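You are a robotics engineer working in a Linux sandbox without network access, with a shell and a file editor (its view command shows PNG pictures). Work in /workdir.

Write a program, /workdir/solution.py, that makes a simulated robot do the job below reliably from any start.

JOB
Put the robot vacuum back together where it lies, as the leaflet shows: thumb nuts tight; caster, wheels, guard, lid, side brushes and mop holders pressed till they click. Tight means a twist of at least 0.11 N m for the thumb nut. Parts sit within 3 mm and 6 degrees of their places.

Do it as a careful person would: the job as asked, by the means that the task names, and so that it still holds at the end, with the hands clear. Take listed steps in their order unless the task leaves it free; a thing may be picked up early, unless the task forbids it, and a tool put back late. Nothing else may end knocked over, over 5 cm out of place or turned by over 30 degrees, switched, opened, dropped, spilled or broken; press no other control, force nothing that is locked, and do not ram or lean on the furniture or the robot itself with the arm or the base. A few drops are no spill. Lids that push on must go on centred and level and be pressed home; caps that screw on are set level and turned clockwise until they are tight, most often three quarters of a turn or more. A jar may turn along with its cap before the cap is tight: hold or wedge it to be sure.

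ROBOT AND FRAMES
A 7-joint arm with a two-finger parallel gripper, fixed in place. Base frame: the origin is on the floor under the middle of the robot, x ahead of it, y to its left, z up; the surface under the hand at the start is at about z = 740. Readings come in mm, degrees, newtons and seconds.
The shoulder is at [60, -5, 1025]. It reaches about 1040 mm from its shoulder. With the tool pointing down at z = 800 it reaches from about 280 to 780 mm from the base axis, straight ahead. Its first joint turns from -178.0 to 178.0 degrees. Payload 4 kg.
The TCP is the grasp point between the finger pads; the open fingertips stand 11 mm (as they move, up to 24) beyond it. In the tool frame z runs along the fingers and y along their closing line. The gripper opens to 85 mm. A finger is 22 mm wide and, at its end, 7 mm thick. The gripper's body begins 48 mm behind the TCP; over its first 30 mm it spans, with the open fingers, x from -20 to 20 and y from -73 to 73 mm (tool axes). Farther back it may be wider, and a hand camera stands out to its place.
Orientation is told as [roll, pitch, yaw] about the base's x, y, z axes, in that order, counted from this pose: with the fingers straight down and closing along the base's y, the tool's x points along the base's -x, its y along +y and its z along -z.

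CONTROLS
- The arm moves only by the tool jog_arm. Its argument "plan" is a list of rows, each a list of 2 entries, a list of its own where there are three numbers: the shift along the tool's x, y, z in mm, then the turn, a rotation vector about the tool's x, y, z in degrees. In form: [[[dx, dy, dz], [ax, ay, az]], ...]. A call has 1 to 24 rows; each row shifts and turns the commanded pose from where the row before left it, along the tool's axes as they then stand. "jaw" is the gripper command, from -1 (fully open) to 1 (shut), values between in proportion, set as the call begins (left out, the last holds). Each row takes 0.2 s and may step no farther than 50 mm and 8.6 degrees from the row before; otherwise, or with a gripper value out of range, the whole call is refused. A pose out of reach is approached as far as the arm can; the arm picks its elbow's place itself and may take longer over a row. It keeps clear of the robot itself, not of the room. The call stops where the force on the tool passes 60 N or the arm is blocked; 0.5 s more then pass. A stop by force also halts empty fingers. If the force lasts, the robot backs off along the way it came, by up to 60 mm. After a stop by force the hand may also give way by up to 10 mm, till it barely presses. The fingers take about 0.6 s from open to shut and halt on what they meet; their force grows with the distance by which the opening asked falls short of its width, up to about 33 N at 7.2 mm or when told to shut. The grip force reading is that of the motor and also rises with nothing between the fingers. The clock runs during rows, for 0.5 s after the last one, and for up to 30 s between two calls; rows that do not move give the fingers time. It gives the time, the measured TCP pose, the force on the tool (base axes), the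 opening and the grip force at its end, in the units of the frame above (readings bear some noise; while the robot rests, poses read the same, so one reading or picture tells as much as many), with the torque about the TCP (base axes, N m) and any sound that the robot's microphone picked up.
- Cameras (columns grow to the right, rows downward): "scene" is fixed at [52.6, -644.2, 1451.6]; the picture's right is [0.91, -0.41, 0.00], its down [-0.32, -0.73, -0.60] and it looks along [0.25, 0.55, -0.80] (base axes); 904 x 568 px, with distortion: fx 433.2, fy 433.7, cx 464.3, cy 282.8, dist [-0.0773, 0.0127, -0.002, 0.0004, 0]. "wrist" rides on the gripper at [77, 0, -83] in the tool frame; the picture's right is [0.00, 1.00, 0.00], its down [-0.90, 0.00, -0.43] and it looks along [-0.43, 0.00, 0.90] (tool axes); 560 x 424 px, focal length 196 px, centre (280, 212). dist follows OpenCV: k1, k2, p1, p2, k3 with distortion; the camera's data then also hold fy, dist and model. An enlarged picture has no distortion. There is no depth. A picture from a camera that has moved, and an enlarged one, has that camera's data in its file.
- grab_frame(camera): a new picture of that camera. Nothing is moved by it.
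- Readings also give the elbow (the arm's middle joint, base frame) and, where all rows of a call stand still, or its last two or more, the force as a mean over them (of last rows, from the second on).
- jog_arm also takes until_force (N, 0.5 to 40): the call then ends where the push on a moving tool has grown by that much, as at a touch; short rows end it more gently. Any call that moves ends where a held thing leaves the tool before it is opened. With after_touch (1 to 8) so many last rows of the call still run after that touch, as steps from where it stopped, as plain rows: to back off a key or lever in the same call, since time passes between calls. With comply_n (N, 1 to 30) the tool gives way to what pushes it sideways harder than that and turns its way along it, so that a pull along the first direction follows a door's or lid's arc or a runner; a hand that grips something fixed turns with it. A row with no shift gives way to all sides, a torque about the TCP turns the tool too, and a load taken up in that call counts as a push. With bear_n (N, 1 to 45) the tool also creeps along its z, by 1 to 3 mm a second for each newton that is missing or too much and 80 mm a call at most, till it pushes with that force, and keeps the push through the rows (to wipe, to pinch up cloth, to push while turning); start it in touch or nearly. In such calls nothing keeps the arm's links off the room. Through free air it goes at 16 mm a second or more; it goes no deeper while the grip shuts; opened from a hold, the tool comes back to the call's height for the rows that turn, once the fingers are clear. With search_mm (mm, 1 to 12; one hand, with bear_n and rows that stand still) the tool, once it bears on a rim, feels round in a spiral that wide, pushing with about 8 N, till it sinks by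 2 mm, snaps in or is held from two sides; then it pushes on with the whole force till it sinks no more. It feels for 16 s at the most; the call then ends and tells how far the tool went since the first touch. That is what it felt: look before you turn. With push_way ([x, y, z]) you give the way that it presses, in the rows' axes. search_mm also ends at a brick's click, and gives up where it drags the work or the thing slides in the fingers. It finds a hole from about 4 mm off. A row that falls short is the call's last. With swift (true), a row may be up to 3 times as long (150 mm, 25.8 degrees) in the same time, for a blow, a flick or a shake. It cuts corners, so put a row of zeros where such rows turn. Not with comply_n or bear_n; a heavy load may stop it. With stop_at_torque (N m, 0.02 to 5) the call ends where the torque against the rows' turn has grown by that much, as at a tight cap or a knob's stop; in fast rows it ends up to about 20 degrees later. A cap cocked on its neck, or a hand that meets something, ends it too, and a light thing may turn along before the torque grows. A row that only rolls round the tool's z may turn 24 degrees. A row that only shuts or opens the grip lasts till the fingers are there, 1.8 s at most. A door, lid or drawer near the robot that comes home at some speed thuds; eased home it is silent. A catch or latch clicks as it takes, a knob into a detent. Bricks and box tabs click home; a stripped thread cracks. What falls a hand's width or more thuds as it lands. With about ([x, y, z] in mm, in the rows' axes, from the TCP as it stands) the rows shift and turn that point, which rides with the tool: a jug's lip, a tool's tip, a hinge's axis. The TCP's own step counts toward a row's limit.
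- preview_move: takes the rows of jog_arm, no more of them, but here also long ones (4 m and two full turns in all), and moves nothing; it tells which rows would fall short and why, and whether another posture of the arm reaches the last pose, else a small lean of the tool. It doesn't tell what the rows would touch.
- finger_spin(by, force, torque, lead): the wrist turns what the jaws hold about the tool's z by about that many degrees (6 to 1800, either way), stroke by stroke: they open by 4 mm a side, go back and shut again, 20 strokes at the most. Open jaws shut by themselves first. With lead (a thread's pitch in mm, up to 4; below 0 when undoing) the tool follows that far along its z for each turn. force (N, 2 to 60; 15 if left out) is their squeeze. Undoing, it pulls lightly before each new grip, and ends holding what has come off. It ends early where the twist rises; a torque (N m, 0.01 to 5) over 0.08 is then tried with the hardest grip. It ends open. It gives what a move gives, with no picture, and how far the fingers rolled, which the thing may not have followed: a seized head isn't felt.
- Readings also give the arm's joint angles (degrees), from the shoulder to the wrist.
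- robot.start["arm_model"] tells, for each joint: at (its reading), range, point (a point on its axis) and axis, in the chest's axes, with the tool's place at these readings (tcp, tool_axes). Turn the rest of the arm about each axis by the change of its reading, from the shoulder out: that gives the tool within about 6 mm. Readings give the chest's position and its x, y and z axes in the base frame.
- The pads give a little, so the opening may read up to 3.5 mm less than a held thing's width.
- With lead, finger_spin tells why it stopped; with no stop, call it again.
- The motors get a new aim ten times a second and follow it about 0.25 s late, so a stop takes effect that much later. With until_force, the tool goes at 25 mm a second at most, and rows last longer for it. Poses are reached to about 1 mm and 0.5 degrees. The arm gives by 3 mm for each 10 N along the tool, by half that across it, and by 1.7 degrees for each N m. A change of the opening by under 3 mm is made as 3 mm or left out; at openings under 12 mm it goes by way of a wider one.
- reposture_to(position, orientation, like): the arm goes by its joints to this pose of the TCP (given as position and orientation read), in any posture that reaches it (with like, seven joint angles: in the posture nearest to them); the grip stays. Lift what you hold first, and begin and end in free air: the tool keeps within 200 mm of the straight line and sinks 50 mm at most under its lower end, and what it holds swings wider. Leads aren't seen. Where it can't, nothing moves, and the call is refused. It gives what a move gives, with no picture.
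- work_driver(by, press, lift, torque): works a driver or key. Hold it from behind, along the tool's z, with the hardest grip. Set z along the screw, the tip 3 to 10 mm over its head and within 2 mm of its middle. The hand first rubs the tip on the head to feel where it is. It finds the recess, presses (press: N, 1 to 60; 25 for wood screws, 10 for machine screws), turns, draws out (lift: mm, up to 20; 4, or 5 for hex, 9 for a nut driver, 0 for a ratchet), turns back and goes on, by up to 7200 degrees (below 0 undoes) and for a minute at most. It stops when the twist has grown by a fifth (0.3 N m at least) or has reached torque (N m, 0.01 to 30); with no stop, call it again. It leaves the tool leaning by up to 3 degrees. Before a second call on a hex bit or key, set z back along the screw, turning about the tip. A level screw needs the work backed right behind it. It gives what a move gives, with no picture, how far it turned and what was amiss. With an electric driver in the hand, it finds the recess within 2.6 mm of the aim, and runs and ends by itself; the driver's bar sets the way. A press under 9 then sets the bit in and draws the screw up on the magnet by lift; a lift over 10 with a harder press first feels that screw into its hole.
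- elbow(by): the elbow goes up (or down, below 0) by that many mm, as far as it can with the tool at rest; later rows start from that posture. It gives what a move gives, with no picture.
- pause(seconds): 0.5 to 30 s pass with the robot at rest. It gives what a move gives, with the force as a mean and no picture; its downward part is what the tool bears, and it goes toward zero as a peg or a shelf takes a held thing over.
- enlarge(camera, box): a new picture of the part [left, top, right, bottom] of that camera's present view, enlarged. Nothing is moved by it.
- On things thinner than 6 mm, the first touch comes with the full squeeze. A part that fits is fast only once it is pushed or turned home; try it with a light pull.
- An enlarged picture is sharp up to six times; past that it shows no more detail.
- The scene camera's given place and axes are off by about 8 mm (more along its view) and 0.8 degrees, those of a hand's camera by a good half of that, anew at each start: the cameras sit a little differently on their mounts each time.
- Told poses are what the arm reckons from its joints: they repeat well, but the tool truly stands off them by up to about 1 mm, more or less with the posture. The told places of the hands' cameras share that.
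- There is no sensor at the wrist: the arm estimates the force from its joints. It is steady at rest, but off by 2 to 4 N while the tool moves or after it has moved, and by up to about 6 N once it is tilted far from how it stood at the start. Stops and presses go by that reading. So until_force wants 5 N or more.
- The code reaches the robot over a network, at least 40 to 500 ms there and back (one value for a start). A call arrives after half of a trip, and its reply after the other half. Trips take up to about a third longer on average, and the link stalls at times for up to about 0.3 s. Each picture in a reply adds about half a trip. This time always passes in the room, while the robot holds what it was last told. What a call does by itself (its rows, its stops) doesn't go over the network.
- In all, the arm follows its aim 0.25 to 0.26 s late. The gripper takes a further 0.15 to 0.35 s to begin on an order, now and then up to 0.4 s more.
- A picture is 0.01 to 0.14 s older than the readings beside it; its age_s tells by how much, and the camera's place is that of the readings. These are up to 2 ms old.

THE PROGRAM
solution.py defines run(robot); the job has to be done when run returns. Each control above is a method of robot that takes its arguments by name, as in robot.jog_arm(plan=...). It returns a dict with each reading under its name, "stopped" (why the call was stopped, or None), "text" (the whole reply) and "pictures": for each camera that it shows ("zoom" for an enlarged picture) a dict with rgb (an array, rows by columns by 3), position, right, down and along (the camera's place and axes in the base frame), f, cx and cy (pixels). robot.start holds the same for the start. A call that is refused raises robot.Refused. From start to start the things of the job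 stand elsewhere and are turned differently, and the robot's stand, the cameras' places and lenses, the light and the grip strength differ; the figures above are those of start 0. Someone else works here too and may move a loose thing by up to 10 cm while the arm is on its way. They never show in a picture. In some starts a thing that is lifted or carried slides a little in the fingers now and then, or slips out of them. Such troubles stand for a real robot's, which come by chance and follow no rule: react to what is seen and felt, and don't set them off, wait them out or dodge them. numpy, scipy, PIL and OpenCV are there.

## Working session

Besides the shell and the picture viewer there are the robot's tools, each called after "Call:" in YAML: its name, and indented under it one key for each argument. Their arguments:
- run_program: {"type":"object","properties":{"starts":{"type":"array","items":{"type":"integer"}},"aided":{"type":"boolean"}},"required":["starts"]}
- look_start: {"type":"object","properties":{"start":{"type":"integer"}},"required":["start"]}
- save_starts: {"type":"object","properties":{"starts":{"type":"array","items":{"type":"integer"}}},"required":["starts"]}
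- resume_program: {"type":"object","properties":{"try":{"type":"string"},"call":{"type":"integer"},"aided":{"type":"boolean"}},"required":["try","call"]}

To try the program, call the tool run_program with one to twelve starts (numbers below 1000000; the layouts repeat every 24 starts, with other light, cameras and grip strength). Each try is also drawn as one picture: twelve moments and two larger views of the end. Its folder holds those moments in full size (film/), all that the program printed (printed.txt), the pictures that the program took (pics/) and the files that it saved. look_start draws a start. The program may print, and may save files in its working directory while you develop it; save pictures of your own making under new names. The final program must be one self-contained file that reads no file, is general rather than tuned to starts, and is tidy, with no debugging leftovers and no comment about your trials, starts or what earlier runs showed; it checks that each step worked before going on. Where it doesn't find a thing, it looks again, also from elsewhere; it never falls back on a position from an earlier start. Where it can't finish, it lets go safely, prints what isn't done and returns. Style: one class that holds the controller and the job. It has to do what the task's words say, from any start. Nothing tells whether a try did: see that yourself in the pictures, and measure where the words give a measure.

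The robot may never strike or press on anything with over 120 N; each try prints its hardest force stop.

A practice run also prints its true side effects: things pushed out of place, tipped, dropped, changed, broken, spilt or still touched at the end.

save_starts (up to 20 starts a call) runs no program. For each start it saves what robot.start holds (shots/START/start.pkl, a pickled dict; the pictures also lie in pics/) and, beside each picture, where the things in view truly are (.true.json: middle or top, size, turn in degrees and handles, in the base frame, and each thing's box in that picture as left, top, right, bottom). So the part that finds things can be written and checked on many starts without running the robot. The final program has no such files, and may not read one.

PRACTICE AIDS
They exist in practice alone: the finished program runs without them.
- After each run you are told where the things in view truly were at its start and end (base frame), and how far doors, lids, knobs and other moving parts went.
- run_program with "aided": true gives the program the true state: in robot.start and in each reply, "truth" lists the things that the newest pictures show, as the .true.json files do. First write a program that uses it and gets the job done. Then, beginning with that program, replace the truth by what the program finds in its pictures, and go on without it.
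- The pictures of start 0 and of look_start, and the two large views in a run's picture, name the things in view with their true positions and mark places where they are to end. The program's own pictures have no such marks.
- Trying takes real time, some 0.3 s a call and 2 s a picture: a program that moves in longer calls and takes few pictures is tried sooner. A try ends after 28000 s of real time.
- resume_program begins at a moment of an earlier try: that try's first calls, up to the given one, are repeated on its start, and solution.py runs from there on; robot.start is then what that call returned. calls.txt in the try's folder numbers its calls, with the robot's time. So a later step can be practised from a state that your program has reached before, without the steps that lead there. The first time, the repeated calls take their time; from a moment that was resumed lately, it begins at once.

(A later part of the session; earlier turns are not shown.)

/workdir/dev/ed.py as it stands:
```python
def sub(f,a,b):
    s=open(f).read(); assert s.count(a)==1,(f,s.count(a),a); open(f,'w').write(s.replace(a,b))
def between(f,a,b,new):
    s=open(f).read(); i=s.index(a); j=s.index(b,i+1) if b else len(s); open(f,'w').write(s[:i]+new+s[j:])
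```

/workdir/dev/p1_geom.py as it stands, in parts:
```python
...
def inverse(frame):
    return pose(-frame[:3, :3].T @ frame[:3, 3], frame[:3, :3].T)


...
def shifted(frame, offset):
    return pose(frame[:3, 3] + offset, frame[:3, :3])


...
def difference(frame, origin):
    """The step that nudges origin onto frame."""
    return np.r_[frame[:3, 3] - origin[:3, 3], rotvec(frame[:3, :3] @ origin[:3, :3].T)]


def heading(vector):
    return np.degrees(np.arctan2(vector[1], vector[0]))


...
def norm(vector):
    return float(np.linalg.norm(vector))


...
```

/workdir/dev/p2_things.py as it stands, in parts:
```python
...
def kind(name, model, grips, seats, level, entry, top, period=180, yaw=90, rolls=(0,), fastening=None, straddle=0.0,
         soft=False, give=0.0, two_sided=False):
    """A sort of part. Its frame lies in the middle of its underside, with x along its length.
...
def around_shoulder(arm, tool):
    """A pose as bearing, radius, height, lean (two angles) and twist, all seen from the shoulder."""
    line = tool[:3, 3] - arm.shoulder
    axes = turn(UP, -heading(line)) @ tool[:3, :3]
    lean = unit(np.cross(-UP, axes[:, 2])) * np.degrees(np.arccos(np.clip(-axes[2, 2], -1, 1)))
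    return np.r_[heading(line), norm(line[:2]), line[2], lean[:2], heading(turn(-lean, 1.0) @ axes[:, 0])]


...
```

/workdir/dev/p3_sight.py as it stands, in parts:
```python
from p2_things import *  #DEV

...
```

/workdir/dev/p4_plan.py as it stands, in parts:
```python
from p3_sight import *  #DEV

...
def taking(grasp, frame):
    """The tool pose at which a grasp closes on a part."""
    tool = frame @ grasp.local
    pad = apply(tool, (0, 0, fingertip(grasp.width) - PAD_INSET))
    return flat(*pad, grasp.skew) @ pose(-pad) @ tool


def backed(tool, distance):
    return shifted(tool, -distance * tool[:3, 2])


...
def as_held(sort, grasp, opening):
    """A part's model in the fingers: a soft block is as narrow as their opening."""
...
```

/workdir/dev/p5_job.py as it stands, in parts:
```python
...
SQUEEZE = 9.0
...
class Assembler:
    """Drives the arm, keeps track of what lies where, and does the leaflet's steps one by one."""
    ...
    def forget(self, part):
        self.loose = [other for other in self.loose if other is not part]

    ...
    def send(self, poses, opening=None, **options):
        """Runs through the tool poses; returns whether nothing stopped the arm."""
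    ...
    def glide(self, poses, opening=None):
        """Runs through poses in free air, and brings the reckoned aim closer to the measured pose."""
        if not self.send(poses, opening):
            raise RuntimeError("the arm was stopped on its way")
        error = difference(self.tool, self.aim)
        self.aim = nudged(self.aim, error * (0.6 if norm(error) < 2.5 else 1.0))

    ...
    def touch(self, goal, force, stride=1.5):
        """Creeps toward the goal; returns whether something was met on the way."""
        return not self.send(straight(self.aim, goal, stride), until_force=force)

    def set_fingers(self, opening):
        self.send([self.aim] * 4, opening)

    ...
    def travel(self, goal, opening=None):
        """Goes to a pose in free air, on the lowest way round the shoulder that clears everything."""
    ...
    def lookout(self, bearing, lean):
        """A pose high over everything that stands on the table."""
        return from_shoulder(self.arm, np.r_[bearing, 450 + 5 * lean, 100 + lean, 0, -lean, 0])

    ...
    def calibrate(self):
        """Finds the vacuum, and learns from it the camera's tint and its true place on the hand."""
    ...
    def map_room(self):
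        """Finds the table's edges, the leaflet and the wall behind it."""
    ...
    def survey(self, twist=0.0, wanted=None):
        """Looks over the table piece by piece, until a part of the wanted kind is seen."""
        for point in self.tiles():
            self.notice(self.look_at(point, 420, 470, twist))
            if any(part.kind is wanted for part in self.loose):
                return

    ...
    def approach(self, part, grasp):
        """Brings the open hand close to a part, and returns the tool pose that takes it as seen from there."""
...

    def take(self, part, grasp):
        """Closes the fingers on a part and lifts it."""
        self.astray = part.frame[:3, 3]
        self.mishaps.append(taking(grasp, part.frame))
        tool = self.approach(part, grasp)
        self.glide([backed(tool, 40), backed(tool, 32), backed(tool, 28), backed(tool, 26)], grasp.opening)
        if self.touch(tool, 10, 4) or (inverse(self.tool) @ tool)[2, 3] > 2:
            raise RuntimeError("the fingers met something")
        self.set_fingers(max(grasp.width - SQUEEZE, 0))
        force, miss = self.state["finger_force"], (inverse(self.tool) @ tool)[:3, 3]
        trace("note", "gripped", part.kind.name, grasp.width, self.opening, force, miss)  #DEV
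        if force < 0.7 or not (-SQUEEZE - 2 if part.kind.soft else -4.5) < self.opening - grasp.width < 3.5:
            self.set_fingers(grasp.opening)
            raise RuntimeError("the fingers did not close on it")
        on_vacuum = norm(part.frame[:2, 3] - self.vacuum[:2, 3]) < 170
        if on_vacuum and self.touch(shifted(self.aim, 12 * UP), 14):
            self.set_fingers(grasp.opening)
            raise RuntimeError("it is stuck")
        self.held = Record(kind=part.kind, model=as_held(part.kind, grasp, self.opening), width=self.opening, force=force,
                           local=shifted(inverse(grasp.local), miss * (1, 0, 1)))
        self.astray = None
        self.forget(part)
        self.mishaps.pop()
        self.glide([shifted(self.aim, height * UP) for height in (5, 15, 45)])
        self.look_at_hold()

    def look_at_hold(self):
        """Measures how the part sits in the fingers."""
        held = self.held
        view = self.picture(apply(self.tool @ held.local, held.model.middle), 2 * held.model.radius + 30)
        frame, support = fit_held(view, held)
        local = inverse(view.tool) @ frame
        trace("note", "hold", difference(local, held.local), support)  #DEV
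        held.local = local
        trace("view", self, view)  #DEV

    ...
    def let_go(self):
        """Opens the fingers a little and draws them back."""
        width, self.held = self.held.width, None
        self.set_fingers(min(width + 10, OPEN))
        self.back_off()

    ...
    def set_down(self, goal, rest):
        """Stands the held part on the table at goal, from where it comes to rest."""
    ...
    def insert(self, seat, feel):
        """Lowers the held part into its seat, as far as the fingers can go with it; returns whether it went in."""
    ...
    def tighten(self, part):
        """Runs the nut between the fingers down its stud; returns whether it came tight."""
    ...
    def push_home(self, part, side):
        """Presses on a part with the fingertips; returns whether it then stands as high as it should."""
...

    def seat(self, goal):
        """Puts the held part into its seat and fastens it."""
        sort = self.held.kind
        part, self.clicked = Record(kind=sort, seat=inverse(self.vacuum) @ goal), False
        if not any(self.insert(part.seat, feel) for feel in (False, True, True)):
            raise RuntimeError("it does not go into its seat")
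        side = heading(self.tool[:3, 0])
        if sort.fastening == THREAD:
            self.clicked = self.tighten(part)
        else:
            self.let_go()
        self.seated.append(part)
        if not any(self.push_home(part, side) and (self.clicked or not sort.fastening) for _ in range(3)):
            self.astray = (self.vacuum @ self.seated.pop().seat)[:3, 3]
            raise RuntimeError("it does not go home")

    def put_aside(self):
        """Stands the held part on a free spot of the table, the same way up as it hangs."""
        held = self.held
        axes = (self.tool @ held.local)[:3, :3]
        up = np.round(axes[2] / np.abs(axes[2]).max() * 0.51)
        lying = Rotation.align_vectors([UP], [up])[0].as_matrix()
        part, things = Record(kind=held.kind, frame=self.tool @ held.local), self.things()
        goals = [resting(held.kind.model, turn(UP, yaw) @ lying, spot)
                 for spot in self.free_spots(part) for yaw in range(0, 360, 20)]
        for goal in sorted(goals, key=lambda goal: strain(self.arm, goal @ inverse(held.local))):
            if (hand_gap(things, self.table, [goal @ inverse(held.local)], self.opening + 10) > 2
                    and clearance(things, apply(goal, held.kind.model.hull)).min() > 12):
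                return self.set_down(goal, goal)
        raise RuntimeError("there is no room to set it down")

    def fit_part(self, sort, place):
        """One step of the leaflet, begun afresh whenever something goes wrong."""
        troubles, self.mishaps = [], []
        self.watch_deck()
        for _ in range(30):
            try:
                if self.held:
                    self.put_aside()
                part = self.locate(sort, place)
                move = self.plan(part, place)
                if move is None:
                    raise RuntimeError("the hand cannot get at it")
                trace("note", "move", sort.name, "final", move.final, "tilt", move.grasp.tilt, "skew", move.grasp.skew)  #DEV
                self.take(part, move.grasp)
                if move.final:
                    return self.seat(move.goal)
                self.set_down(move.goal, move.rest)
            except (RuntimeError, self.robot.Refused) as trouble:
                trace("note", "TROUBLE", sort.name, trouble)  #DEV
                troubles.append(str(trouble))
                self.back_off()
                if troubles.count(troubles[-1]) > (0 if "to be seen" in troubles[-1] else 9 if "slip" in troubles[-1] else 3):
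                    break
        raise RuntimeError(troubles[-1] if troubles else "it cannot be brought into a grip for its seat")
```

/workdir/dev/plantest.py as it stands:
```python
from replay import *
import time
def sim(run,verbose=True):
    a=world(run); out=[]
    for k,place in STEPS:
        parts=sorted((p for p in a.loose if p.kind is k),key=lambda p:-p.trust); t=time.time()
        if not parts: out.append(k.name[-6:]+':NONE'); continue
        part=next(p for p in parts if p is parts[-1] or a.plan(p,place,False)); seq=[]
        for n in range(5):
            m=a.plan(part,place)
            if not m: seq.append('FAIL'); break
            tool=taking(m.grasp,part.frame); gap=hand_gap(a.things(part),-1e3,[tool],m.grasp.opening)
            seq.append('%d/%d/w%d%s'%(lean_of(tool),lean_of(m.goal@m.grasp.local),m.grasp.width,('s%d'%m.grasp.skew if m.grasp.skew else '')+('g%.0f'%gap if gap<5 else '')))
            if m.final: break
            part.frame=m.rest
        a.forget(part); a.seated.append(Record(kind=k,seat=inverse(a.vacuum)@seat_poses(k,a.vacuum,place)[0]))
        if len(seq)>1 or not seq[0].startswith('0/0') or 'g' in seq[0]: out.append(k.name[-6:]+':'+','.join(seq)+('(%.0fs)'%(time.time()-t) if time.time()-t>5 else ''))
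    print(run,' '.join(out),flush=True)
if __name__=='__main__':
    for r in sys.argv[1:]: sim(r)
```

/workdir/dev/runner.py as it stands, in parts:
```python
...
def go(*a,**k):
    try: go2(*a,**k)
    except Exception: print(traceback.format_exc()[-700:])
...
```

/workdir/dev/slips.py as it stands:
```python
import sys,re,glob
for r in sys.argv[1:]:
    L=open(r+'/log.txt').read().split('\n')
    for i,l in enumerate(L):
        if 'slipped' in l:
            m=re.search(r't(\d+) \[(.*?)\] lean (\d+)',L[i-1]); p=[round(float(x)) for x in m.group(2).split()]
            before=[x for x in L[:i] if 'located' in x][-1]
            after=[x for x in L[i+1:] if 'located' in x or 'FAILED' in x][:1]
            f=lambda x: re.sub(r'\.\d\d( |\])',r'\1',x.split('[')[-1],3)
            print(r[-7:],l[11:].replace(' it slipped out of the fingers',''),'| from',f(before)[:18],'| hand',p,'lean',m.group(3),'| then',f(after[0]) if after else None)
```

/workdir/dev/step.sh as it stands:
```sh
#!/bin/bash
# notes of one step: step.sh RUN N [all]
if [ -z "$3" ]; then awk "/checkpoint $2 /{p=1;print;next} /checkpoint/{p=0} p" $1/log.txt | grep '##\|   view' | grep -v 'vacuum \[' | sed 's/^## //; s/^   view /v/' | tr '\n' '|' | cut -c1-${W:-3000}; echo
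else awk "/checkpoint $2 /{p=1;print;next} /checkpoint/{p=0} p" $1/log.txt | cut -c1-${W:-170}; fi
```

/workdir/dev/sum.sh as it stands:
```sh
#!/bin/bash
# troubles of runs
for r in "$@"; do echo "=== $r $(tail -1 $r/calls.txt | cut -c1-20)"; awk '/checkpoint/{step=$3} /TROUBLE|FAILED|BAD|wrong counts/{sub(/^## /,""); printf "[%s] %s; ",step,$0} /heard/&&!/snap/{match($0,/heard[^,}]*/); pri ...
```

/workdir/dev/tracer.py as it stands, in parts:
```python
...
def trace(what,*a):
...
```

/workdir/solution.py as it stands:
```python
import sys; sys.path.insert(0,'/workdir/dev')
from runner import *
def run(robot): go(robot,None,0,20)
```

```bash
cd /workdir/dev; cat > /tmp/e1.py <<'EOF'
import sys; sys.path.insert(0,'/workdir/dev')
from ed import *
f='/workdir/dev/p5_job.py'
between(f,'    def take(self, part, grasp):','    def look_at_hold',
'''    def take(self, part, grasp):
        """Closes the fingers on a part and lifts it; returns False where it is fast in the vacuum."""
        self.astray = part.frame[:3, 3]
        self.mishaps.append(taking(grasp, part.frame))
        tool = self.approach(part, grasp)
        self.glide([backed(tool, 40), backed(tool, 32), backed(tool, 28), backed(tool, 26)], grasp.opening)
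        if self.touch(tool, 10, 4) or (inverse(self.tool) @ tool)[2, 3] > 2:
            raise RuntimeError("the fingers met something")
        self.set_fingers(max(grasp.width - SQUEEZE, 0))
        force, miss = self.state["finger_force"], (inverse(self.tool) @ tool)[:3, 3]
        trace("note", "gripped", part.kind.name, grasp.width, self.opening, force, miss)  #DEV
        if force < 0.7 or not (-SQUEEZE - 2 if part.kind.soft else -4.5) < self.opening - grasp.width < 3.5:
            self.set_fingers(grasp.opening)
            raise RuntimeError("the fingers did not close on it")
        self.held = Record(kind=part.kind, model=as_held(part.kind, grasp, self.opening), width=self.opening, force=force,
                           local=shifted(inverse(grasp.local), miss * (1, 0, 1)))
        self.forget(part)
        closed = self.aim
        if norm(part.frame[:2, 3] - self.vacuum[:2, 3]) < 170 and self.touch(shifted(closed, 12 * UP), 14):
            self.send([closed, closed])
            return False
        self.astray = None
        self.mishaps.pop()
        self.glide([shifted(self.aim, height * UP) for height in (5, 15, 45)])
        self.look_at_hold()
        return True

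''')
between(f,'    def seat(self, goal):','    def put_aside',
'''    def fasten(self, part):
        """Lets go of the part in its seat, or runs it down its thread, and makes sure that it is home."""
        sort, side = part.kind, heading(self.tool[:3, 0])
        if sort.fastening == THREAD:
            self.clicked = self.tighten(part)
        else:
            self.let_go()
        self.seated.append(part)
        if not any(self.push_home(part, side) and (self.clicked or not sort.fastening) for _ in range(3)):
            self.astray = (self.vacuum @ self.seated.pop().seat)[:3, 3]
            raise RuntimeError("it does not go home")
        self.astray = None

    def make_move(self, part, move):
        """Takes a part, and sets it down for another grip or fits it."""
        fitted = Record(kind=part.kind, seat=inverse(self.vacuum) @ move.goal)
        lifted = self.take(part, move.grasp)
        self.clicked = not lifted
        if not lifted and not (move.final and norm(difference(part.frame, move.goal)[:2]) < 3):
            self.let_go()
            raise RuntimeError("it is stuck")
        if not move.final:
            return self.set_down(move.goal, move.rest)
        if lifted and not any(self.insert(fitted.seat, feel) for feel in (False, True, True)):
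            raise RuntimeError("it does not go into its seat")
        self.fasten(fitted)

''')
sub(f,'''                self.take(part, move.grasp)
                if move.final:
                    return self.seat(move.goal)
                self.set_down(move.goal, move.rest)
''','''                self.make_move(part, move)
                if move.final:
                    return
''')
open(f,'a').write('''
    def withdraw(self):
        """Sets down what is still held, and takes the open hand up out of the way."""
        try:
            if self.held:
                self.put_aside()
        except (RuntimeError, self.robot.Refused) as trouble:
            print(f"While setting a part aside: {trouble}.")
        try:
            if self.held:
                self.touch(shifted(self.aim, (self.table - self.aim[2, 3]) * UP), 6, 5)
                self.let_go()
            self.travel(self.lookout(around_shoulder(self.arm, self.aim)[0], 0), OPEN)
        except (RuntimeError, self.robot.Refused) as trouble:
            print(f"While taking the hand away: {trouble}.")

    def work(self):
        """Does the leaflet's steps in their order; none is begun before the one ahead of it is done."""
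        steps, doing = [(sort, place) for sort in KINDS for place in sort.seats], "looking round"
        try:
            self.calibrate()
            self.map_room()
            self.survey()
            while steps:
                doing = f"fitting the {steps[0][0].name}"
                self.fit_part(*steps[0])
                steps.pop(0)
            print("The vacuum is assembled.")
        except (RuntimeError, self.robot.Refused) as trouble:
            print(f"Stopped while {doing}: {trouble}. Not fitted: {', '.join(sort.name for sort, _ in steps)}.")
        self.withdraw()


def run(robot):
    Assembler(robot).work()
''')
EOF
python /tmp/e1.py
cat > build.py <<'EOF'
import re,sys
out=[]
for n in ('p1_geom','p2_things','p3_sight','p4_plan','p5_job'):
    out.append(''.join(l for l in open(f'/workdir/dev/{n}.py') if '#DEV' not in l).strip('\n')+'\n')
s='\n\n'.join(out)
s=re.sub(r'\n{4,}','\n\n\n',s)
open(sys.argv[1] if len(sys.argv)>1 else '/workdir/solution.py','w').write(s)
compile(s,'solution.py','exec')
print(len(s.split('\n')),'lines; longest',max(map(len,s.split('\n'))))
EOF
cat > devsol.sh <<'EOF'
#!/bin/bash
printf "import sys; sys.path.insert(0,'/workdir/dev')\nfrom runner import *\ndef run(robot): ${1:-go(robot,None,0,20)}\n" > /workdir/solution.py; cat /workdir/solution.py
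EOF
chmod +x devsol.sh; python build.py /tmp/sol.py; python -m pyflakes /tmp/sol.py 2>&1 | head; ls ../runs | tail -15; time python plantest.py 017_start26 017_start29 017_start34 017_start38 017_start35
```

```text
1789 lines; longest 136
python3.13: No module named pyflakes
015_start21
015_start7
016_start7
017_start26
017_start27
017_start29
017_start32
017_start33
017_start34
017_start35
017_start36
017_start37
017_start38
017_start39
017_start40
017_start26 caster:30/59/w30,0/0/w30  brush:15/14/w26  wheel:15/14/w62,45/45/w60,0/0/w20  wheel:15/75/w60,0/0/w20 holder:14/14/w24
017_start29 tridge:29/30/w26,0/0/w70 caster:30/59/w30,0/0/w30  brush:15/14/w26  brush:30/29/w26,0/0/w26  wheel:30/59/w60,0/0/w20  wheel:15/75/w60,0/0/w20 op pad:15/14/w58
017_start34 tridge:30/29/w26,0/0/w70 mb nut:14/14/w22,0/0/w22  brush:14/14/w26  brush:30/29/w26,0/0/w26  wheel:60/29/w60,0/0/w20  wheel:0/0/w60,14/75/w60,0/0/w20 op pad:15/14/w58
017_start38 tridge:15/14/w26 caster:30/59/w30,0/0/w30 filter:30/29/w74,0/0/w42  brush:14/14/w26  wheel:15/75/w60,0/0/w20
017_start35 tridge:15/14/w26 caster:0/0/w30,30/59/w30,0/0/w30 mb nut:14/14/w22,0/0/w22  brush:14/14/w26  wheel:45/45/w60,0/0/w20  wheel:60/29/w60,0/0/w20
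real	0m24.353s
user	0m24.121s
sys	0m0.116s
```

Call:
run_program:
  starts: [32,33,35,38,29,26]
  aided: true

```text
start 32: the program ran to its end; ended at 1882 s after 957 calls; force stops 1, the hardest at 64 N; side effects: none; picture: runs/018_start32/film.png
truly, at the start (base frame, mm): robot vacuum middle [505.0, -71.0, 780.0], turned -89.0 degrees; battery pack middle [550.0, 145.0, 755.0], turned 169.0 degrees; battery cover middle [537.0, 399.0, 747.0], turned 19.0 degrees; brush roller middle [307.0, 203.0, 754.0], turned -91.0 degrees; water cartridge middle [511.0, -597.0, 756.0], turned 163.0 degrees; dust cassette middle [325.0, -332.0, 760.0], turned -105.0 degrees; foam filter middle [432.0, -299.0, 746.0], turned -110.0 degrees; pleated filter middle [330.0, -443.0, 747.0], turned -90.0 degrees; mop pad middle [738.0, -448.0, 747.0], turned 12.0 degrees; mop pad middle [444.0, -440.0, 747.0], turned -110.0 degrees; thumb nut middle [488.0, 227.0, 746.0], turned -170.0 degrees; thumb nut middle [673.0, 310.0, 746.0], turned -74.0 degrees; ball caster middle [500.0, 316.0, 755.0], turned -162.0 degrees; drive wheel middle [595.0, 262.0, 758.0], turned 4.0 degrees; drive wheel middle [397.0, 414.0, 758.0], turned -158.0 degrees; roller guard middle [395.0, 237.0, 748.0], turned -84.0 degrees
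truly, at the end (base frame, mm): robot vacuum middle [506.0, -71.0, 780.0], turned -89.0 degrees; battery cover middle [586.0, -70.0, 813.0], turned -89.0 degrees; brush roller middle [506.0, -71.0, 793.0], turned 91.0 degrees; water cartridge middle [448.0, -72.0, 800.0], turned -89.0 degrees; dust cassette middle [397.0, -74.0, 786.0], turned -89.0 degrees; mop pad middle [417.0, 20.0, 817.0], turned -122.0 degrees; mop pad middle [421.0, -167.0, 817.0], turned -94.0 degrees; thumb nut middle [587.0, -120.0, 816.0], turned 130.0 degrees; thumb nut middle [584.0, -18.0, 816.0], turned -121.0 degrees; ball caster middle [638.0, -68.0, 807.0], turned 91.0 degrees; drive wheel middle [508.0, -198.0, 807.0], turned 91.0 degrees; drive wheel middle [503.0, 56.0, 807.0], turned 91.0 degrees; roller guard middle [506.0, -71.0, 810.0], turned 91.0 degrees; side brush middle [604.0, -167.0, 814.0], turned 92.0 degrees; side brush middle [606.0, 33.0, 814.0], turned -30.0 degrees; cassette lid middle [397.0, -74.0, 812.0], turned -89.0 degrees

start 33: the program ran to its end; ended at 1886 s after 954 calls; force stops 1, the hardest at 61 N; side effects: none; picture: runs/018_start33/film.png
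truly, at the start (base frame, mm): robot vacuum middle [518.0, 175.0, 780.0], turned -89.0 degrees; battery pack middle [506.0, 401.0, 755.0], turned 44.0 degrees; battery cover middle [500.0, 528.0, 747.0], turned -87.0 degrees; brush roller middle [299.0, 444.0, 754.0], turned -96.0 degrees; water cartridge middle [679.0, -355.0, 756.0], turned -26.0 degrees; dust cassette middle [330.0, -177.0, 760.0], turned -24.0 degrees; foam filter middle [340.0, -68.0, 746.0], turned 91.0 degrees; pleated filter middle [495.0, -347.0, 747.0], turned 127.0 degrees; mop pad middle [621.0, -52.0, 747.0], turned -84.0 degrees; mop pad middle [628.0, -153.0, 747.0], turned -101.0 degrees; thumb nut middle [716.0, 549.0, 746.0], turned 43.0 degrees; thumb nut middle [497.0, 681.0, 746.0], turned -158.0 degrees; ball caster middle [322.0, 624.0, 755.0], turned -56.0 degrees; drive wheel middle [627.0, 432.0, 758.0], turned 93.0 degrees; drive wheel middle [595.0, 564.0, 758.0], turned -160.0 degrees; roller guard middle [394.0, 463.0, 748.0], turned -96.0 degrees
truly, at the end (base frame, mm): robot vacuum middle [518.0, 175.0, 780.0], turned -89.0 degrees; battery cover middle [599.0, 176.0, 813.0], turned -89.0 degrees; brush roller middle [519.0, 175.0, 793.0], turned -89.0 degrees; water cartridge middle [461.0, 174.0, 800.0], turned 91.0 degrees; dust cassette middle [410.0, 174.0, 786.0], turned 91.0 degrees; mop pad middle [430.0, 267.0, 817.0], turned -53.0 degrees; mop pad middle [433.0, 81.0, 817.0], turned -69.0 degrees; thumb nut middle [599.0, 125.0, 816.0], turned -105.0 degrees; thumb nut middle [597.0, 227.0, 816.0], turned 37.0 degrees; ball caster middle [650.0, 177.0, 807.0], turned -90.0 degrees; drive wheel middle [516.0, 302.0, 807.0], turned -89.0 degrees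; drive wheel middle [520.0, 48.0, 807.0], turned 91.0 degrees; roller guard middle [518.0, 175.0, 810.0], turned -89.0 degrees; side brush middle [616.0, 79.0, 814.0], turned 92.0 degrees; side brush middle [606.0, 278.0, 814.0], turned -149.0 degrees; cassette lid middle [410.0, 174.0, 812.0], turned -89.0 degrees

start 35: the program ran to its end; ended at 1965 s after 1070 calls; force stops 1, the hardest at 65 N; side effects: none; picture: runs/018_start35/film.png
truly, at the start (base frame, mm): robot vacuum middle [421.0, -37.0, 780.0], turned -89.0 degrees; battery pack middle [656.0, 344.0, 755.0], turned -98.0 degrees; battery cover middle [460.0, 236.0, 747.0], turned 77.0 degrees; brush roller middle [257.0, 317.0, 754.0], turned -93.0 degrees; water cartridge middle [574.0, -538.0, 756.0], turned 69.0 degrees; dust cassette middle [281.0, -291.0, 760.0], turned 55.0 degrees; foam filter middle [380.0, -273.0, 746.0], turned -85.0 degrees; pleated filter middle [338.0, -587.0, 747.0], turned 1.0 degrees; mop pad middle [710.0, -305.0, 747.0], turned 99.0 degrees; mop pad middle [615.0, -391.0, 747.0], turned 155.0 degrees; thumb nut middle [724.0, 320.0, 746.0], turned -43.0 degrees; thumb nut middle [569.0, 298.0, 746.0], turned -96.0 degrees; ball caster middle [293.0, 499.0, 755.0], turned -75.0 degrees; drive wheel middle [572.0, 193.0, 758.0], turned -61.0 degrees; drive wheel middle [392.0, 493.0, 758.0], turned -58.0 degrees; roller guard middle [347.0, 299.0, 748.0], turned -85.0 degrees
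truly, at the end (base frame, mm): robot vacuum middle [421.0, -37.0, 780.0], turned -89.0 degrees; battery cover middle [502.0, -37.0, 813.0], turned 91.0 degrees; brush roller middle [422.0, -38.0, 793.0], turned 91.0 degrees; water cartridge middle [363.0, -38.0, 800.0], turned -89.0 degrees; dust cassette middle [313.0, -40.0, 786.0], turned 91.0 degrees; mop pad middle [334.0, 54.0, 817.0], turned 145.0 degrees; mop pad middle [336.0, -132.0, 817.0], turned 157.0 degrees; thumb nut middle [502.0, -87.0, 816.0], turned -110.0 degrees; thumb nut middle [501.0, 15.0, 816.0], turned 174.0 degrees; ball caster middle [553.0, -35.0, 807.0], turned -88.0 degrees; drive wheel middle [419.0, 90.0, 807.0], turned -89.0 degrees; drive wheel middle [424.0, -164.0, 807.0], turned 91.0 degrees; roller guard middle [421.0, -37.0, 810.0], turned 91.0 degrees; side brush middle [509.0, 66.0, 814.0], turned -146.0 degrees; side brush middle [525.0, -147.0, 814.0], turned -41.0 degrees; cassette lid middle [313.0, -40.0, 812.0], turned -89.0 degrees

start 38: the program ran to its end; ended at 2023 s after 965 calls; force stops 0; side effects: none; picture: runs/018_start38/film.png
truly, at the start (base frame, mm): robot vacuum middle [396.0, -60.0, 780.0], turned -91.0 degrees; battery pack middle [295.0, 406.0, 755.0], turned -101.0 degrees; battery cover middle [464.0, 322.0, 747.0], turned -77.0 degrees; brush roller middle [266.0, 246.0, 754.0], turned -78.0 degrees; water cartridge middle [580.0, -503.0, 756.0], turned 90.0 degrees; dust cassette middle [263.0, -365.0, 760.0], turned -98.0 degrees; foam filter middle [358.0, -335.0, 746.0], turned 170.0 degrees; pleated filter middle [744.0, -427.0, 747.0], turned 88.0 degrees; mop pad middle [602.0, -306.0, 747.0],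 turned 76.0 degrees; mop pad middle [561.0, -401.0, 747.0], turned -89.0 degrees; thumb nut middle [458.0, 136.0, 746.0], turned -12.0 degrees; thumb nut middle [633.0, 274.0, 746.0], turned -178.0 degrees; ball caster middle [434.0, 448.0, 755.0], turned 65.0 degrees; drive wheel middle [630.0, 192.0, 758.0], turned -5.0 degrees; drive wheel middle [547.0, 318.0, 771.0], turned 4.0 degrees; roller guard middle [364.0, 233.0, 748.0], turned -86.0 degrees
truly, at the end (base frame, mm): robot vacuum middle [397.0, -60.0, 780.0], turned -91.0 degrees; battery cover middle [478.0, -62.0, 813.0], turned -91.0 degrees; brush roller middle [397.0, -60.0, 793.0], turned 89.0 degrees; water cartridge middle [339.0, -59.0, 800.0], turned -91.0 degrees; dust cassette middle [288.0, -60.0, 786.0], turned -91.0 degrees; mop pad middle [311.0, 33.0, 817.0], turned 121.0 degrees; mop pad middle [309.0, -153.0, 817.0], turned -75.0 degrees; thumb nut middle [476.0, -112.0, 816.0], turned -92.0 degrees; thumb nut middle [477.0, -10.0, 816.0], turned 123.0 degrees; ball caster middle [529.0, -62.0, 807.0], turned 90.0 degrees; drive wheel middle [398.0, 67.0, 807.0], turned 89.0 degrees; drive wheel middle [395.0, -187.0, 807.0], turned -91.0 degrees; roller guard middle [397.0, -60.0, 810.0], turned 89.0 degrees; side brush middle [498.0, -171.0, 814.0], turned -31.0 degrees; side brush middle [494.0, 53.0, 814.0], turned 91.0 degrees; cassette lid middle [288.0, -60.0, 812.0], turned 90.0 degrees

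start 29: the program ran to its end; ended at 2356 s after 1063 calls; force stops 2, the hardest at 64 N; side effects: none; picture: runs/018_start29/film.png
truly, at the start (base frame, mm): robot vacuum middle [467.0, -77.0, 780.0], turned -90.0 degrees; battery pack middle [636.0, 217.0, 755.0], turned -178.0 degrees; battery cover middle [444.0, 350.0, 747.0], turned -91.0 degrees; brush roller middle [258.0, 189.0, 754.0], turned -99.0 degrees; water cartridge middle [640.0, -561.0, 756.0], turned -85.0 degrees; dust cassette middle [273.0, -333.0, 760.0], turned 162.0 degrees; foam filter middle [392.0, -323.0, 746.0], turned -77.0 degrees; pleated filter middle [564.0, -428.0, 747.0], turned -89.0 degrees; mop pad middle [589.0, -327.0, 747.0], turned 124.0 degrees; mop pad middle [551.0, -538.0, 747.0], turned 62.0 degrees; thumb nut middle [429.0, 141.0, 746.0], turned -136.0 degrees; thumb nut middle [353.0, 378.0, 746.0], turned 164.0 degrees; ball caster middle [477.0, 472.0, 755.0], turned -150.0 degrees; drive wheel middle [516.0, 174.0, 758.0], turned 51.0 degrees; drive wheel middle [548.0, 364.0, 758.0], turned 17.0 degrees; roller guard middle [357.0, 220.0, 748.0], turned -91.0 degrees
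truly, at the end (base frame, mm): robot vacuum middle [465.0, -78.0, 780.0], turned -90.0 degrees; battery cover middle [546.0, -80.0, 813.0], turned -90.0 degrees; brush roller middle [465.0, -78.0, 793.0], turned 90.0 degrees; water cartridge middle [408.0, -78.0, 800.0], turned -90.0 degrees; dust cassette middle [357.0, -78.0, 786.0], turned 90.0 degrees; mop pad middle [379.0, 15.0, 817.0], turned 153.0 degrees; mop pad middle [379.0, -171.0, 817.0], turned 55.0 degrees; thumb nut middle [545.0, -130.0, 816.0], turned 179.0 degrees; thumb nut middle [546.0, -28.0, 816.0], turned 102.0 degrees; ball caster middle [597.0, -79.0, 807.0], turned 90.0 degrees; drive wheel middle [465.0, -205.0, 807.0], turned 90.0 degrees; drive wheel middle [466.0, 49.0, 807.0], turned 90.0 degrees; roller guard middle [465.0, -78.0, 810.0], turned 90.0 degrees; side brush middle [561.0, -177.0, 814.0], turned 89.0 degrees; side brush middle [569.0, 23.0, 814.0], turned -31.0 degrees; cassette lid middle [357.0, -78.0, 812.0], turned 90.0 degrees

start 26: the program ran to its end; ended at 1737 s after 933 calls; force stops 2, the hardest at 64 N; side effects: none; picture: runs/018_start26/film.png
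truly, at the start (base frame, mm): robot vacuum middle [470.0, -28.0, 780.0], turned -93.0 degrees; battery pack middle [564.0, 261.0, 755.0], turned -170.0 degrees; battery cover middle [728.0, 259.0, 747.0], turned -99.0 degrees; brush roller middle [326.0, 303.0, 754.0], turned -93.0 degrees; water cartridge middle [420.0, -445.0, 756.0], turned -170.0 degrees; dust cassette middle [330.0, -279.0, 760.0], turned -86.0 degrees; foam filter middle [406.0, -262.0, 746.0], turned -101.0 degrees; pleated filter middle [421.0, -367.0, 747.0], turned -91.0 degrees; mop pad middle [534.0, -404.0, 747.0], turned 146.0 degrees; mop pad middle [658.0, -369.0, 747.0], turned -61.0 degrees; thumb nut middle [486.0, 303.0, 746.0], turned 101.0 degrees; thumb nut middle [521.0, 195.0, 746.0], turned -126.0 degrees; ball caster middle [428.0, 485.0, 755.0], turned -142.0 degrees; drive wheel middle [532.0, 389.0, 758.0], turned 93.0 degrees; drive wheel middle [718.0, 405.0, 758.0], turned -60.0 degrees; roller guard middle [412.0, 271.0, 748.0], turned -86.0 degrees
truly, at the end (base frame, mm): robot vacuum middle [471.0, -29.0, 780.0], turned -93.0 degrees; battery cover middle [551.0, -33.0, 813.0], turned -93.0 degrees; brush roller middle [471.0, -28.0, 793.0], turned 87.0 degrees; water cartridge middle [413.0, -26.0, 800.0], turned -93.0 degrees; dust cassette middle [362.0, -23.0, 786.0], turned -93.0 degrees; mop pad middle [389.0, 69.0, 817.0], turned -157.0 degrees; mop pad middle [380.0, -117.0, 817.0], turned -48.0 degrees; thumb nut middle [548.0, -84.0, 816.0], turned 51.0 degrees; thumb nut middle [553.0, 18.0, 816.0], turned -174.0 degrees; ball caster middle [602.0, -35.0, 807.0], turned 88.0 degrees; drive wheel middle [477.0, 98.0, 807.0], turned 87.0 degrees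; drive wheel middle [464.0, -155.0, 807.0], turned -93.0 degrees; roller guard middle [471.0, -29.0, 810.0], turned 87.0 degrees; side brush middle [565.0, 69.0, 814.0], turned -153.0 degrees; side brush middle [568.0, -144.0, 814.0], turned -33.0 degrees; cassette lid middle [362.0, -23.0, 812.0], turned -93.0 degrees
```

```bash
cd /workdir; dev/sum.sh runs/018_*; python dev/slips.py runs/018_* 2>/dev/null; cat runs/018_*/printed.txt | head -20; grep -h "## deck\|## vacuum [0-9]" runs/018_start32/log.txt | tr '\n' ' '
```

```text
=== runs/018_start26 933 1736.8 s enlarge
[] wrong counts {}; [0] TROUBLE water cartridge it slipped out of the fingers; 
=== runs/018_start29 1063 2355.5 s enlarg
[] wrong counts {}; [13] TROUBLE side brush the vacuum is not where it was; [13] heard': 'pop'; [13] TROUBLE side brush the fingers did not close on it; [13] TROUBLE side brush it slipped out of the fingers; [19] TROUBLE mop pad it has turned too far in the fingers; 
=== runs/018_start32 957 1881.6 s enlarge
[] wrong counts {'foam filter': 3}; 
=== runs/018_start33 954 1885.7 s enlarge
[] wrong counts {}; [1] TROUBLE ball caster it no longer lies where it was seen; 
=== runs/018_start35 1070 1964.5 s enlarg
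[] wrong counts {}; [0] TROUBLE water cartridge the fingers did not close on it; [4] TROUBLE thumb nut it slipped out of the fingers; [11] TROUBLE cassette lid it slipped out of the fingers; 
=== runs/018_start38 965 2022.8 s enlarge
[] wrong counts {}; [0] TROUBLE water cartridge the fingers did not close on it; [13] TROUBLE side brush it has turned too far in the fingers; 
start26 water cartridge | from 419 -444 739] 1.00 | hand [420, -445, 819] lean 0 | then 443 498 754] -0.00 1.86
start29 side brush | from 328 417 740] 1.00  | hand [564, -183, 873] lean 0 | then 517 355 758] 0.00 1.60
start35 thumb nut | from 567 296 739] 1.00  | hand [567, 296, 811] lean 0 | then 722 318 739] 1.00 1.58
start35 cassette lid | from 345 -444 739] 1.00 | hand [345, -445, 815] lean 0 | then 479 -570 739] 1.00 1.83
## vacuum 0.87 0.99 ## deck 0.95 ## deck 0.89 ## deck 0.92 ## deck 0.94 ## deck 0.94 ## deck 0.91 ## deck 0.94 ## deck 0.90 ## deck 0.96 ## deck 0.92 ## deck 0.93 ## deck 0.92 ## deck 0.88 ## deck 0.88 ## deck 0.90 ## deck 0.91 ## deck 0.88 ## deck 0.86 ## deck 0.84 ## deck 0.86 
```

```bash
cd /workdir; dev/step.sh runs/018_start29 12; echo; W=6000 dev/step.sh runs/018_start29 13; echo; dev/step.sh runs/018_start29 19
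```

```text
#### checkpoint 12 call 573|deck 0.90|v122|located side brush [560.87 -633.41 740.02] 1.00 1.86|v123|move side brush final False tilt 30 skew 0|v124|approach [0.74 0.20 0.00 -0.00 0.00 -0.37] 0.99|gripped side brush 26 25.50 23.70 [-0.14 -0.50 -0.07]|hold [0.45 -0.51 0.07 -0.02 -0.06 -0.16] 1.00|v125|hold [0.13 -0.13 0.01 -0.01 0.03 0.04] 0.88|v126|set down 0.13|v127|located side brush [372.67 367.99 740.02] 1.00 1.85|v128|move side brush final True tilt 0 skew 0|v129|approach [-0.19 -0.34 0.01 -0.00 0.00 0.29] 0.92|gripped side brush 26 25.50 24.40 [-0.41 -0.23 -0.08]|hold [-0.52 -0.58 -0.04 -0.01 0.05 -0.14] 0.88|v130|hold [-0.21 -0.09 -0.03 0.00 -0.05 0.02] 0.86|v131|v132|hold [0.07 -0.02 0.02 0.00 -0.05 -0.06] 0.88|v133|v134|lowered 0.97 5 -3.83 False|pushed -0.30 True|


#### checkpoint 13 call 631|deck 0.86|v135|located side brush [638.68 -437.83 740.02] 1.00 1.75|v136|move side brush final True tilt 15 skew 0|v137|approach [0.78 -0.34 0.00 0.00 0.00 0.02] 0.84|gripped side brush 26 25.50 28.40 [-0.42 0.32 0.59]|hold [0.42 -0.56 0.05 -0.03 -0.02 0.03] 0.92|v138|hold [0.04 -0.13 0.02 -0.00 -0.03 -0.06] 0.88|v139|v140|hold [-0.06 -0.02 0.02 0.01 -0.02 -0.06] 0.97|v141|v142|lowered 6.13 5 -4.63 False|lowered 5.84 5 -4.63 False|lowered 5.84 5 -4.63 False|hold [-0.19 0.03 -0.03 -0.01 0.04 0.08] 0.95|v143|TROUBLE side brush the vacuum is not where it was|hold [0.49 0.03 0.05 -0.00 -0.02 0.04] 0.71|v144|set down 0.69|v145|located side brush [328.75 417.52 740.02] 1.00 1.83|v146|move side brush final True tilt 0 skew 0|v147|approach [-0.13 -0.04 0.01 0.00 0.00 0.21] 0.86|gripped side brush 26 17.20 0.00 [0.16 0.40 0.42]|TROUBLE side brush the fingers did not close on it|v148|v149|on deck? -46.33 -21.06 1040.08 149535.13|on deck? 95.11 101.85 1.82 3.05|on deck?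 281.78 226.48 -1799.40 8.63|on deck? 91.80 -109.51 -0.77 0.41|on deck? 71.43 -5.17 164.89 19.74|on deck? 76.64 -62.62 72.41 16.62|on deck? 93.06 -108.30 -93.98 20.84|on deck? 69.97 7.65 145.13 3.70|on deck? 75.31 -53.55 10.82 0.57|on table? [292.80 344.89 755.02]|found side brush [292.03 342.21 740.00] [0.00 -0.00 1.00] 1.27|v150|move side brush final True tilt 0 skew 0|v151|approach [-0.27 0.12 0.01 0.00 0.00 -0.21] 0.88|gripped side brush 26 25.50 23.30 [-0.26 0.04 -0.06]|hold [-0.11 -0.59 -0.01 -0.01 0.00 -0.03] 0.91|v152|TROUBLE side brush it slipped out of the fingers|v153|v154|on deck? 101.16 -100.86 1.59 0.20|found side brush [574.01 -169.22 805.98] [0.00 0.01 1.00] 0.93|v155|move side brush final True tilt 0 skew 0|v156|approach [0.02 0.40 0.00 -0.00 -0.00 -0.25] 0.93|gripped side brush 26 25.50 28.80 [-0.33 -0.01 0.47]|hold [-0.23 -0.52 -0.03 -0.02 -0.02 -0.05] 0.95|v157|hold [0.02 -0.04 -0.00 0.00 -0.01 0.03] 0.94|v158|v159|hold [-0.00 -0.02 -0.01 0.00 -0.01 0.01] 0.94|v160|v161|lowered 5.27 5 -4.38 False|lowered 0.67 5 -4.38 False|lowered 0.67 5 -4.38 False|pushed -0.44 True|


#### checkpoint 19 call 1002|deck 0.84|v212|located mop pad [550.35 -537.53 740.04] 1.00 1.82|v213|move mop pad final True tilt 15 skew 0|v214|approach [0.36 0.21 0.03 0.00 0.00 -0.00] 0.97|gripped mop pad 58 58.00 28.00 [-0.07 0.36 -0.18]|hold [0.53 -0.49 -0.68 -0.07 -1.19 -0.00] 0.83|v215|hold [0.09 -0.12 -0.03 -0.02 -0.04 -0.00] 0.77|v216|v217|TROUBLE mop pad it has turned too far in the fingers|hold [-0.73 -0.05 0.71 0.01 -1.39 -0.00] 0.88|v218|set down -0.02|v219|located mop pad [399.39 -360.54 740.04] 1.00 1.83|v220|move mop pad final True tilt 0 skew 0|v221|approach [0.25 -0.04 0.01 0.00 0.00 -0.00] 0.74|gripped mop pad 58 58.00 28.30 [0.51 0.18 -0.44]|hold [-0.57 -0.53 0.43 -0.12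 -3.42 0.01] 0.83|v222|hold [0.13 -0.08 -0.01 -0.01 0.06 0.00] 0.78|v223|v224|hold [0.00 -0.04 -0.03 -0.01 0.09 0.00] 0.82|v225|v226|lowered 2.63 13 -0.81 False|pushed -0.63 False|
```

```bash
cd /workdir; dev/step.sh runs/018_start35 0; echo; dev/step.sh runs/018_start38 0; echo; dev/step.sh runs/018_start38 13; echo; dev/step.sh runs/018_start26 0; echo; dev/step.sh runs/018_start35 4;  echo; dev/step.sh runs/018_start35 11
```

```text
#### checkpoint 0 call 100|deck 0.95|v16|located water cartridge [572.17 -537.64 739.73] 1.00 1.41|v17|move water cartridge final True tilt 15 skew 0|v18|approach [-0.15 -0.00 0.01 0.00 -0.00 -0.05] 1.00|gripped water cartridge 26 16.80 0.10 [0.23 0.43 -0.31]|TROUBLE water cartridge the fingers did not close on it|v19|v20|on table? [596.36 -594.39 754.73]|found water cartridge [589.57 -603.16 739.91] [-0.00 -0.00 1.00] 1.35|v21|move water cartridge final False tilt 30 skew 0|v22|approach [0.03 -0.27 -0.01 0.00 -0.00 0.11] 1.00|gripped water cartridge 70 69.90 35.00 [0.03 0.84 0.71]|hold [0.48 0.09 0.06 0.00 -0.10 0.05] 0.97|v23|hold [0.06 0.15 -0.03 0.01 -0.02 0.08] 0.97|v24|set down 0.62|v25|located water cartridge [518.66 420.39 739.74] 1.00 1.55|v26|move water cartridge final True tilt 0 skew 0|v27|approach [0.66 -0.05 0.02 0.00 0.00 -0.16] 0.99|gripped water cartridge 26 26.00 36.10 [-0.03 -0.30 0.59]|hold [0.39 0.10 0.07 0.04 0.01 -0.24] 0.95|v28|hold [0.18 0.14 -0.02 0.02 -0.00 0.04] 0.96|v29|v30|hold [-0.01 0.02 -0.05 0.02 -0.05 -0.12] 0.94|v31|v32|lowered -16.59 -4 -17.57 False|pushed -0.13 False|


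#### checkpoint 0 call 99|deck 0.98|v16|located water cartridge [579.11 -503.97 739.93] 1.00 1.85|v17|move water cartridge final True tilt 15 skew 0|v18|approach [-0.06 0.31 0.01 -0.00 -0.00 0.17] 0.89|gripped water cartridge 26 17.10 0.20 [0.03 -0.34 0.16]|TROUBLE water cartridge the fingers did not close on it|v19|v20|on table? [525.79 -589.01 754.91]|found water cartridge [527.57 -586.42 740.32] [-0.01 -0.00 1.00] 1.31|v21|move water cartridge final True tilt 15 skew 0|v22|approach [-0.46 -0.03 0.01 0.00 -0.00 0.08] 0.93|gripped water cartridge 26 26.00 29.70 [0.31 -0.17 0.36]|hold [-0.88 0.28 -0.12 0.12 -1.31 0.12] 1.00|v23|hold [-0.02 -0.15 0.03 -0.01 0.02 -0.28] 0.99|v24|v25|hold [-0.15 0.01 0.63 0.03 0.24 -0.08] 0.98|v26|v27|lowered -16.46 -4 -15.98 False|pushed -0.19 False|


#### checkpoint 13 call 664|deck 0.92|v143|located side brush [662.39 -405.24 739.91] 1.00 1.85|v144|move side brush final True tilt 15 skew 0|v145|approach [0.05 -0.15 -0.00 0.00 0.00 -0.68] 0.93|gripped side brush 26 25.70 35.70 [0.22 0.04 -0.05]|hold [0.07 0.30 0.02 0.00 -0.04 0.05] 0.98|v146|hold [-0.06 0.00 0.02 -0.00 -0.02 0.01] 0.96|v147|v148|hold [-0.01 0.06 0.02 -0.01 0.00 -0.01] 0.99|v149|v150|lowered 6.37 5 -3.93 False|lowered 5.17 5 -3.93 False|lowered 5.17 5 -3.93 False|hold [-1.30 -0.03 -0.13 -0.02 -6.33 -0.01] 0.99|v151|v152|TROUBLE side brush it has turned too far in the fingers|hold [-0.08 0.04 0.01 -0.00 0.06 0.00] 0.94|v153|set down -0.32|v154|located side brush [338.42 407.80 739.91] 1.00 1.86|v155|move side brush final True tilt 0 skew 0|v156|approach [-0.23 0.42 0.00 -0.00 0.00 0.56] 0.85|gripped side brush 26 25.70 29.10 [-0.06 -0.46 0.33]|hold [-0.21 0.25 -0.01 0.02 0.04 -0.07] 0.95|v157|hold [-0.05 0.02 0.01 -0.00 -0.03 -0.06] 0.91|v158|v159|hold [0.00 -0.01 0.01 -0.00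 -0.00 -0.12] 0.92|v160|v161|lowered 1.18 5 -4.32 False|pushed 0.10 True|


#### checkpoint 0 call 101|deck 0.98|v16|located water cartridge [419.98 -444.93 739.92] 1.00 1.95|v17|move water cartridge final True tilt 0 skew 0|v18|approach [-0.10 0.09 0.02 -0.00 -0.00 -0.10] 0.97|gripped water cartridge 70 69.90 32.40 [-0.06 0.00 0.11]|TROUBLE water cartridge it slipped out of the fingers|v19|v20|on table? [420.72 -444.14 754.91]|found water cartridge [419.43 -444.02 739.80] [-0.01 -0.01 1.00] 1.29|v21|move water cartridge final True tilt 0 skew 0|v22|approach [-0.31 -0.35 0.03 -0.00 0.00 -0.03] 0.96|gripped water cartridge 70 69.90 32.70 [-0.06 -0.09 0.33]|hold [-0.20 0.33 -0.04 0.02 -0.03 -0.12] 0.97|v23|hold [-0.07 0.04 -0.07 -0.02 0.13 0.06] 0.91|v24|v25|hold [0.54 -0.09 -0.03 -0.13 1.94 0.20] 0.94|v26|v27|lowered -16.56 -4 -16.77 False|pushed -0.22 False|


#### checkpoint 4 call 334|deck 0.97|v67|located thumb nut [567.46 296.77 739.73] 1.00 1.65|v68|move thumb nut final True tilt 0 skew 0|v69|approach [0.09 -0.05 0.00 -0.00 0.00 -0.00] 0.79|gripped thumb nut 22.50 22.80 29.20 [-0.36 0.92 0.01]|TROUBLE thumb nut it slipped out of the fingers|v70|v71|on table? [582.86 266.43 754.73]|found thumb nut [582.88 267.33 741.13] [0.00 0.01 1.00] 1.25|v72|move thumb nut final True tilt 0 skew 0|v73|approach [0.79 0.33 -0.00 -0.00 -0.00 0.00] 0.70|gripped thumb nut 22.50 22.80 31.10 [0.10 0.13 0.42]|hold [0.02 0.24 0.37 0.00 -0.01 0.00] 0.74|v74|hold [0.01 0.05 0.05 -0.00 -0.01 -0.00] 0.68|v75|v76|hold [0.00 -0.01 0.03 -0.00 -0.01 -0.00] 0.68|v77|v78|lowered 11.24 11.70 -1.87 False|spun [0.13 0.17 9.47] 0.45 360.00 |spun [0.03 0.57 1.57] 0.85 720.00 |spun [0.53 0.47 2.87] 0.45 720.00 |spun [0.43 0.37 2.27] 0.90 366.00 the twist at the wrist rose to the torque asked for|pushed 0.47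 True|


#### checkpoint 11 call 653|deck 0.95|v136|located cassette lid [345.11 -444.39 739.75] 1.00 1.97|v137|move cassette lid final True tilt 0 skew 0|v138|approach [-0.15 -0.40 0.01 -0.00 0.00 -0.08] 0.73|gripped cassette lid 40 40.00 29.00 [-0.07 0.19 0.16]|TROUBLE cassette lid it slipped out of the fingers|v139|v140|on table? [346.78 -446.33 754.73]|found cassette lid [346.58 -444.63 741.36] [-0.00 0.00 1.00] 1.37|v141|move cassette lid final True tilt 0 skew 0|v142|approach [0.37 -0.23 -0.03 0.00 -0.00 0.01] 0.77|gripped cassette lid 40 40.00 35.20 [-0.39 0.03 -0.12]|hold [-0.52 0.08 1.12 -0.01 -0.65 0.01] 0.96|v143|hold [-0.08 -0.19 0.03 0.00 -0.04 -0.02] 0.85|v144|v145|host [-0.22 -0.03 0.01 0.00 -0.00 -0.00] 0.35|hold [0.40 0.04 0.02 -0.00 -0.02 0.05] 0.91|v146|v147|host [-0.01 -0.00 -0.00 -0.00 -0.00 -0.02] 0.20|lowered -0.78 -1.20 -7.42 False|lowered -2.18 -1.20 -7.42 True|lowered -2.18 -1.20 -7.42 True|pushed 0.07 True|
```

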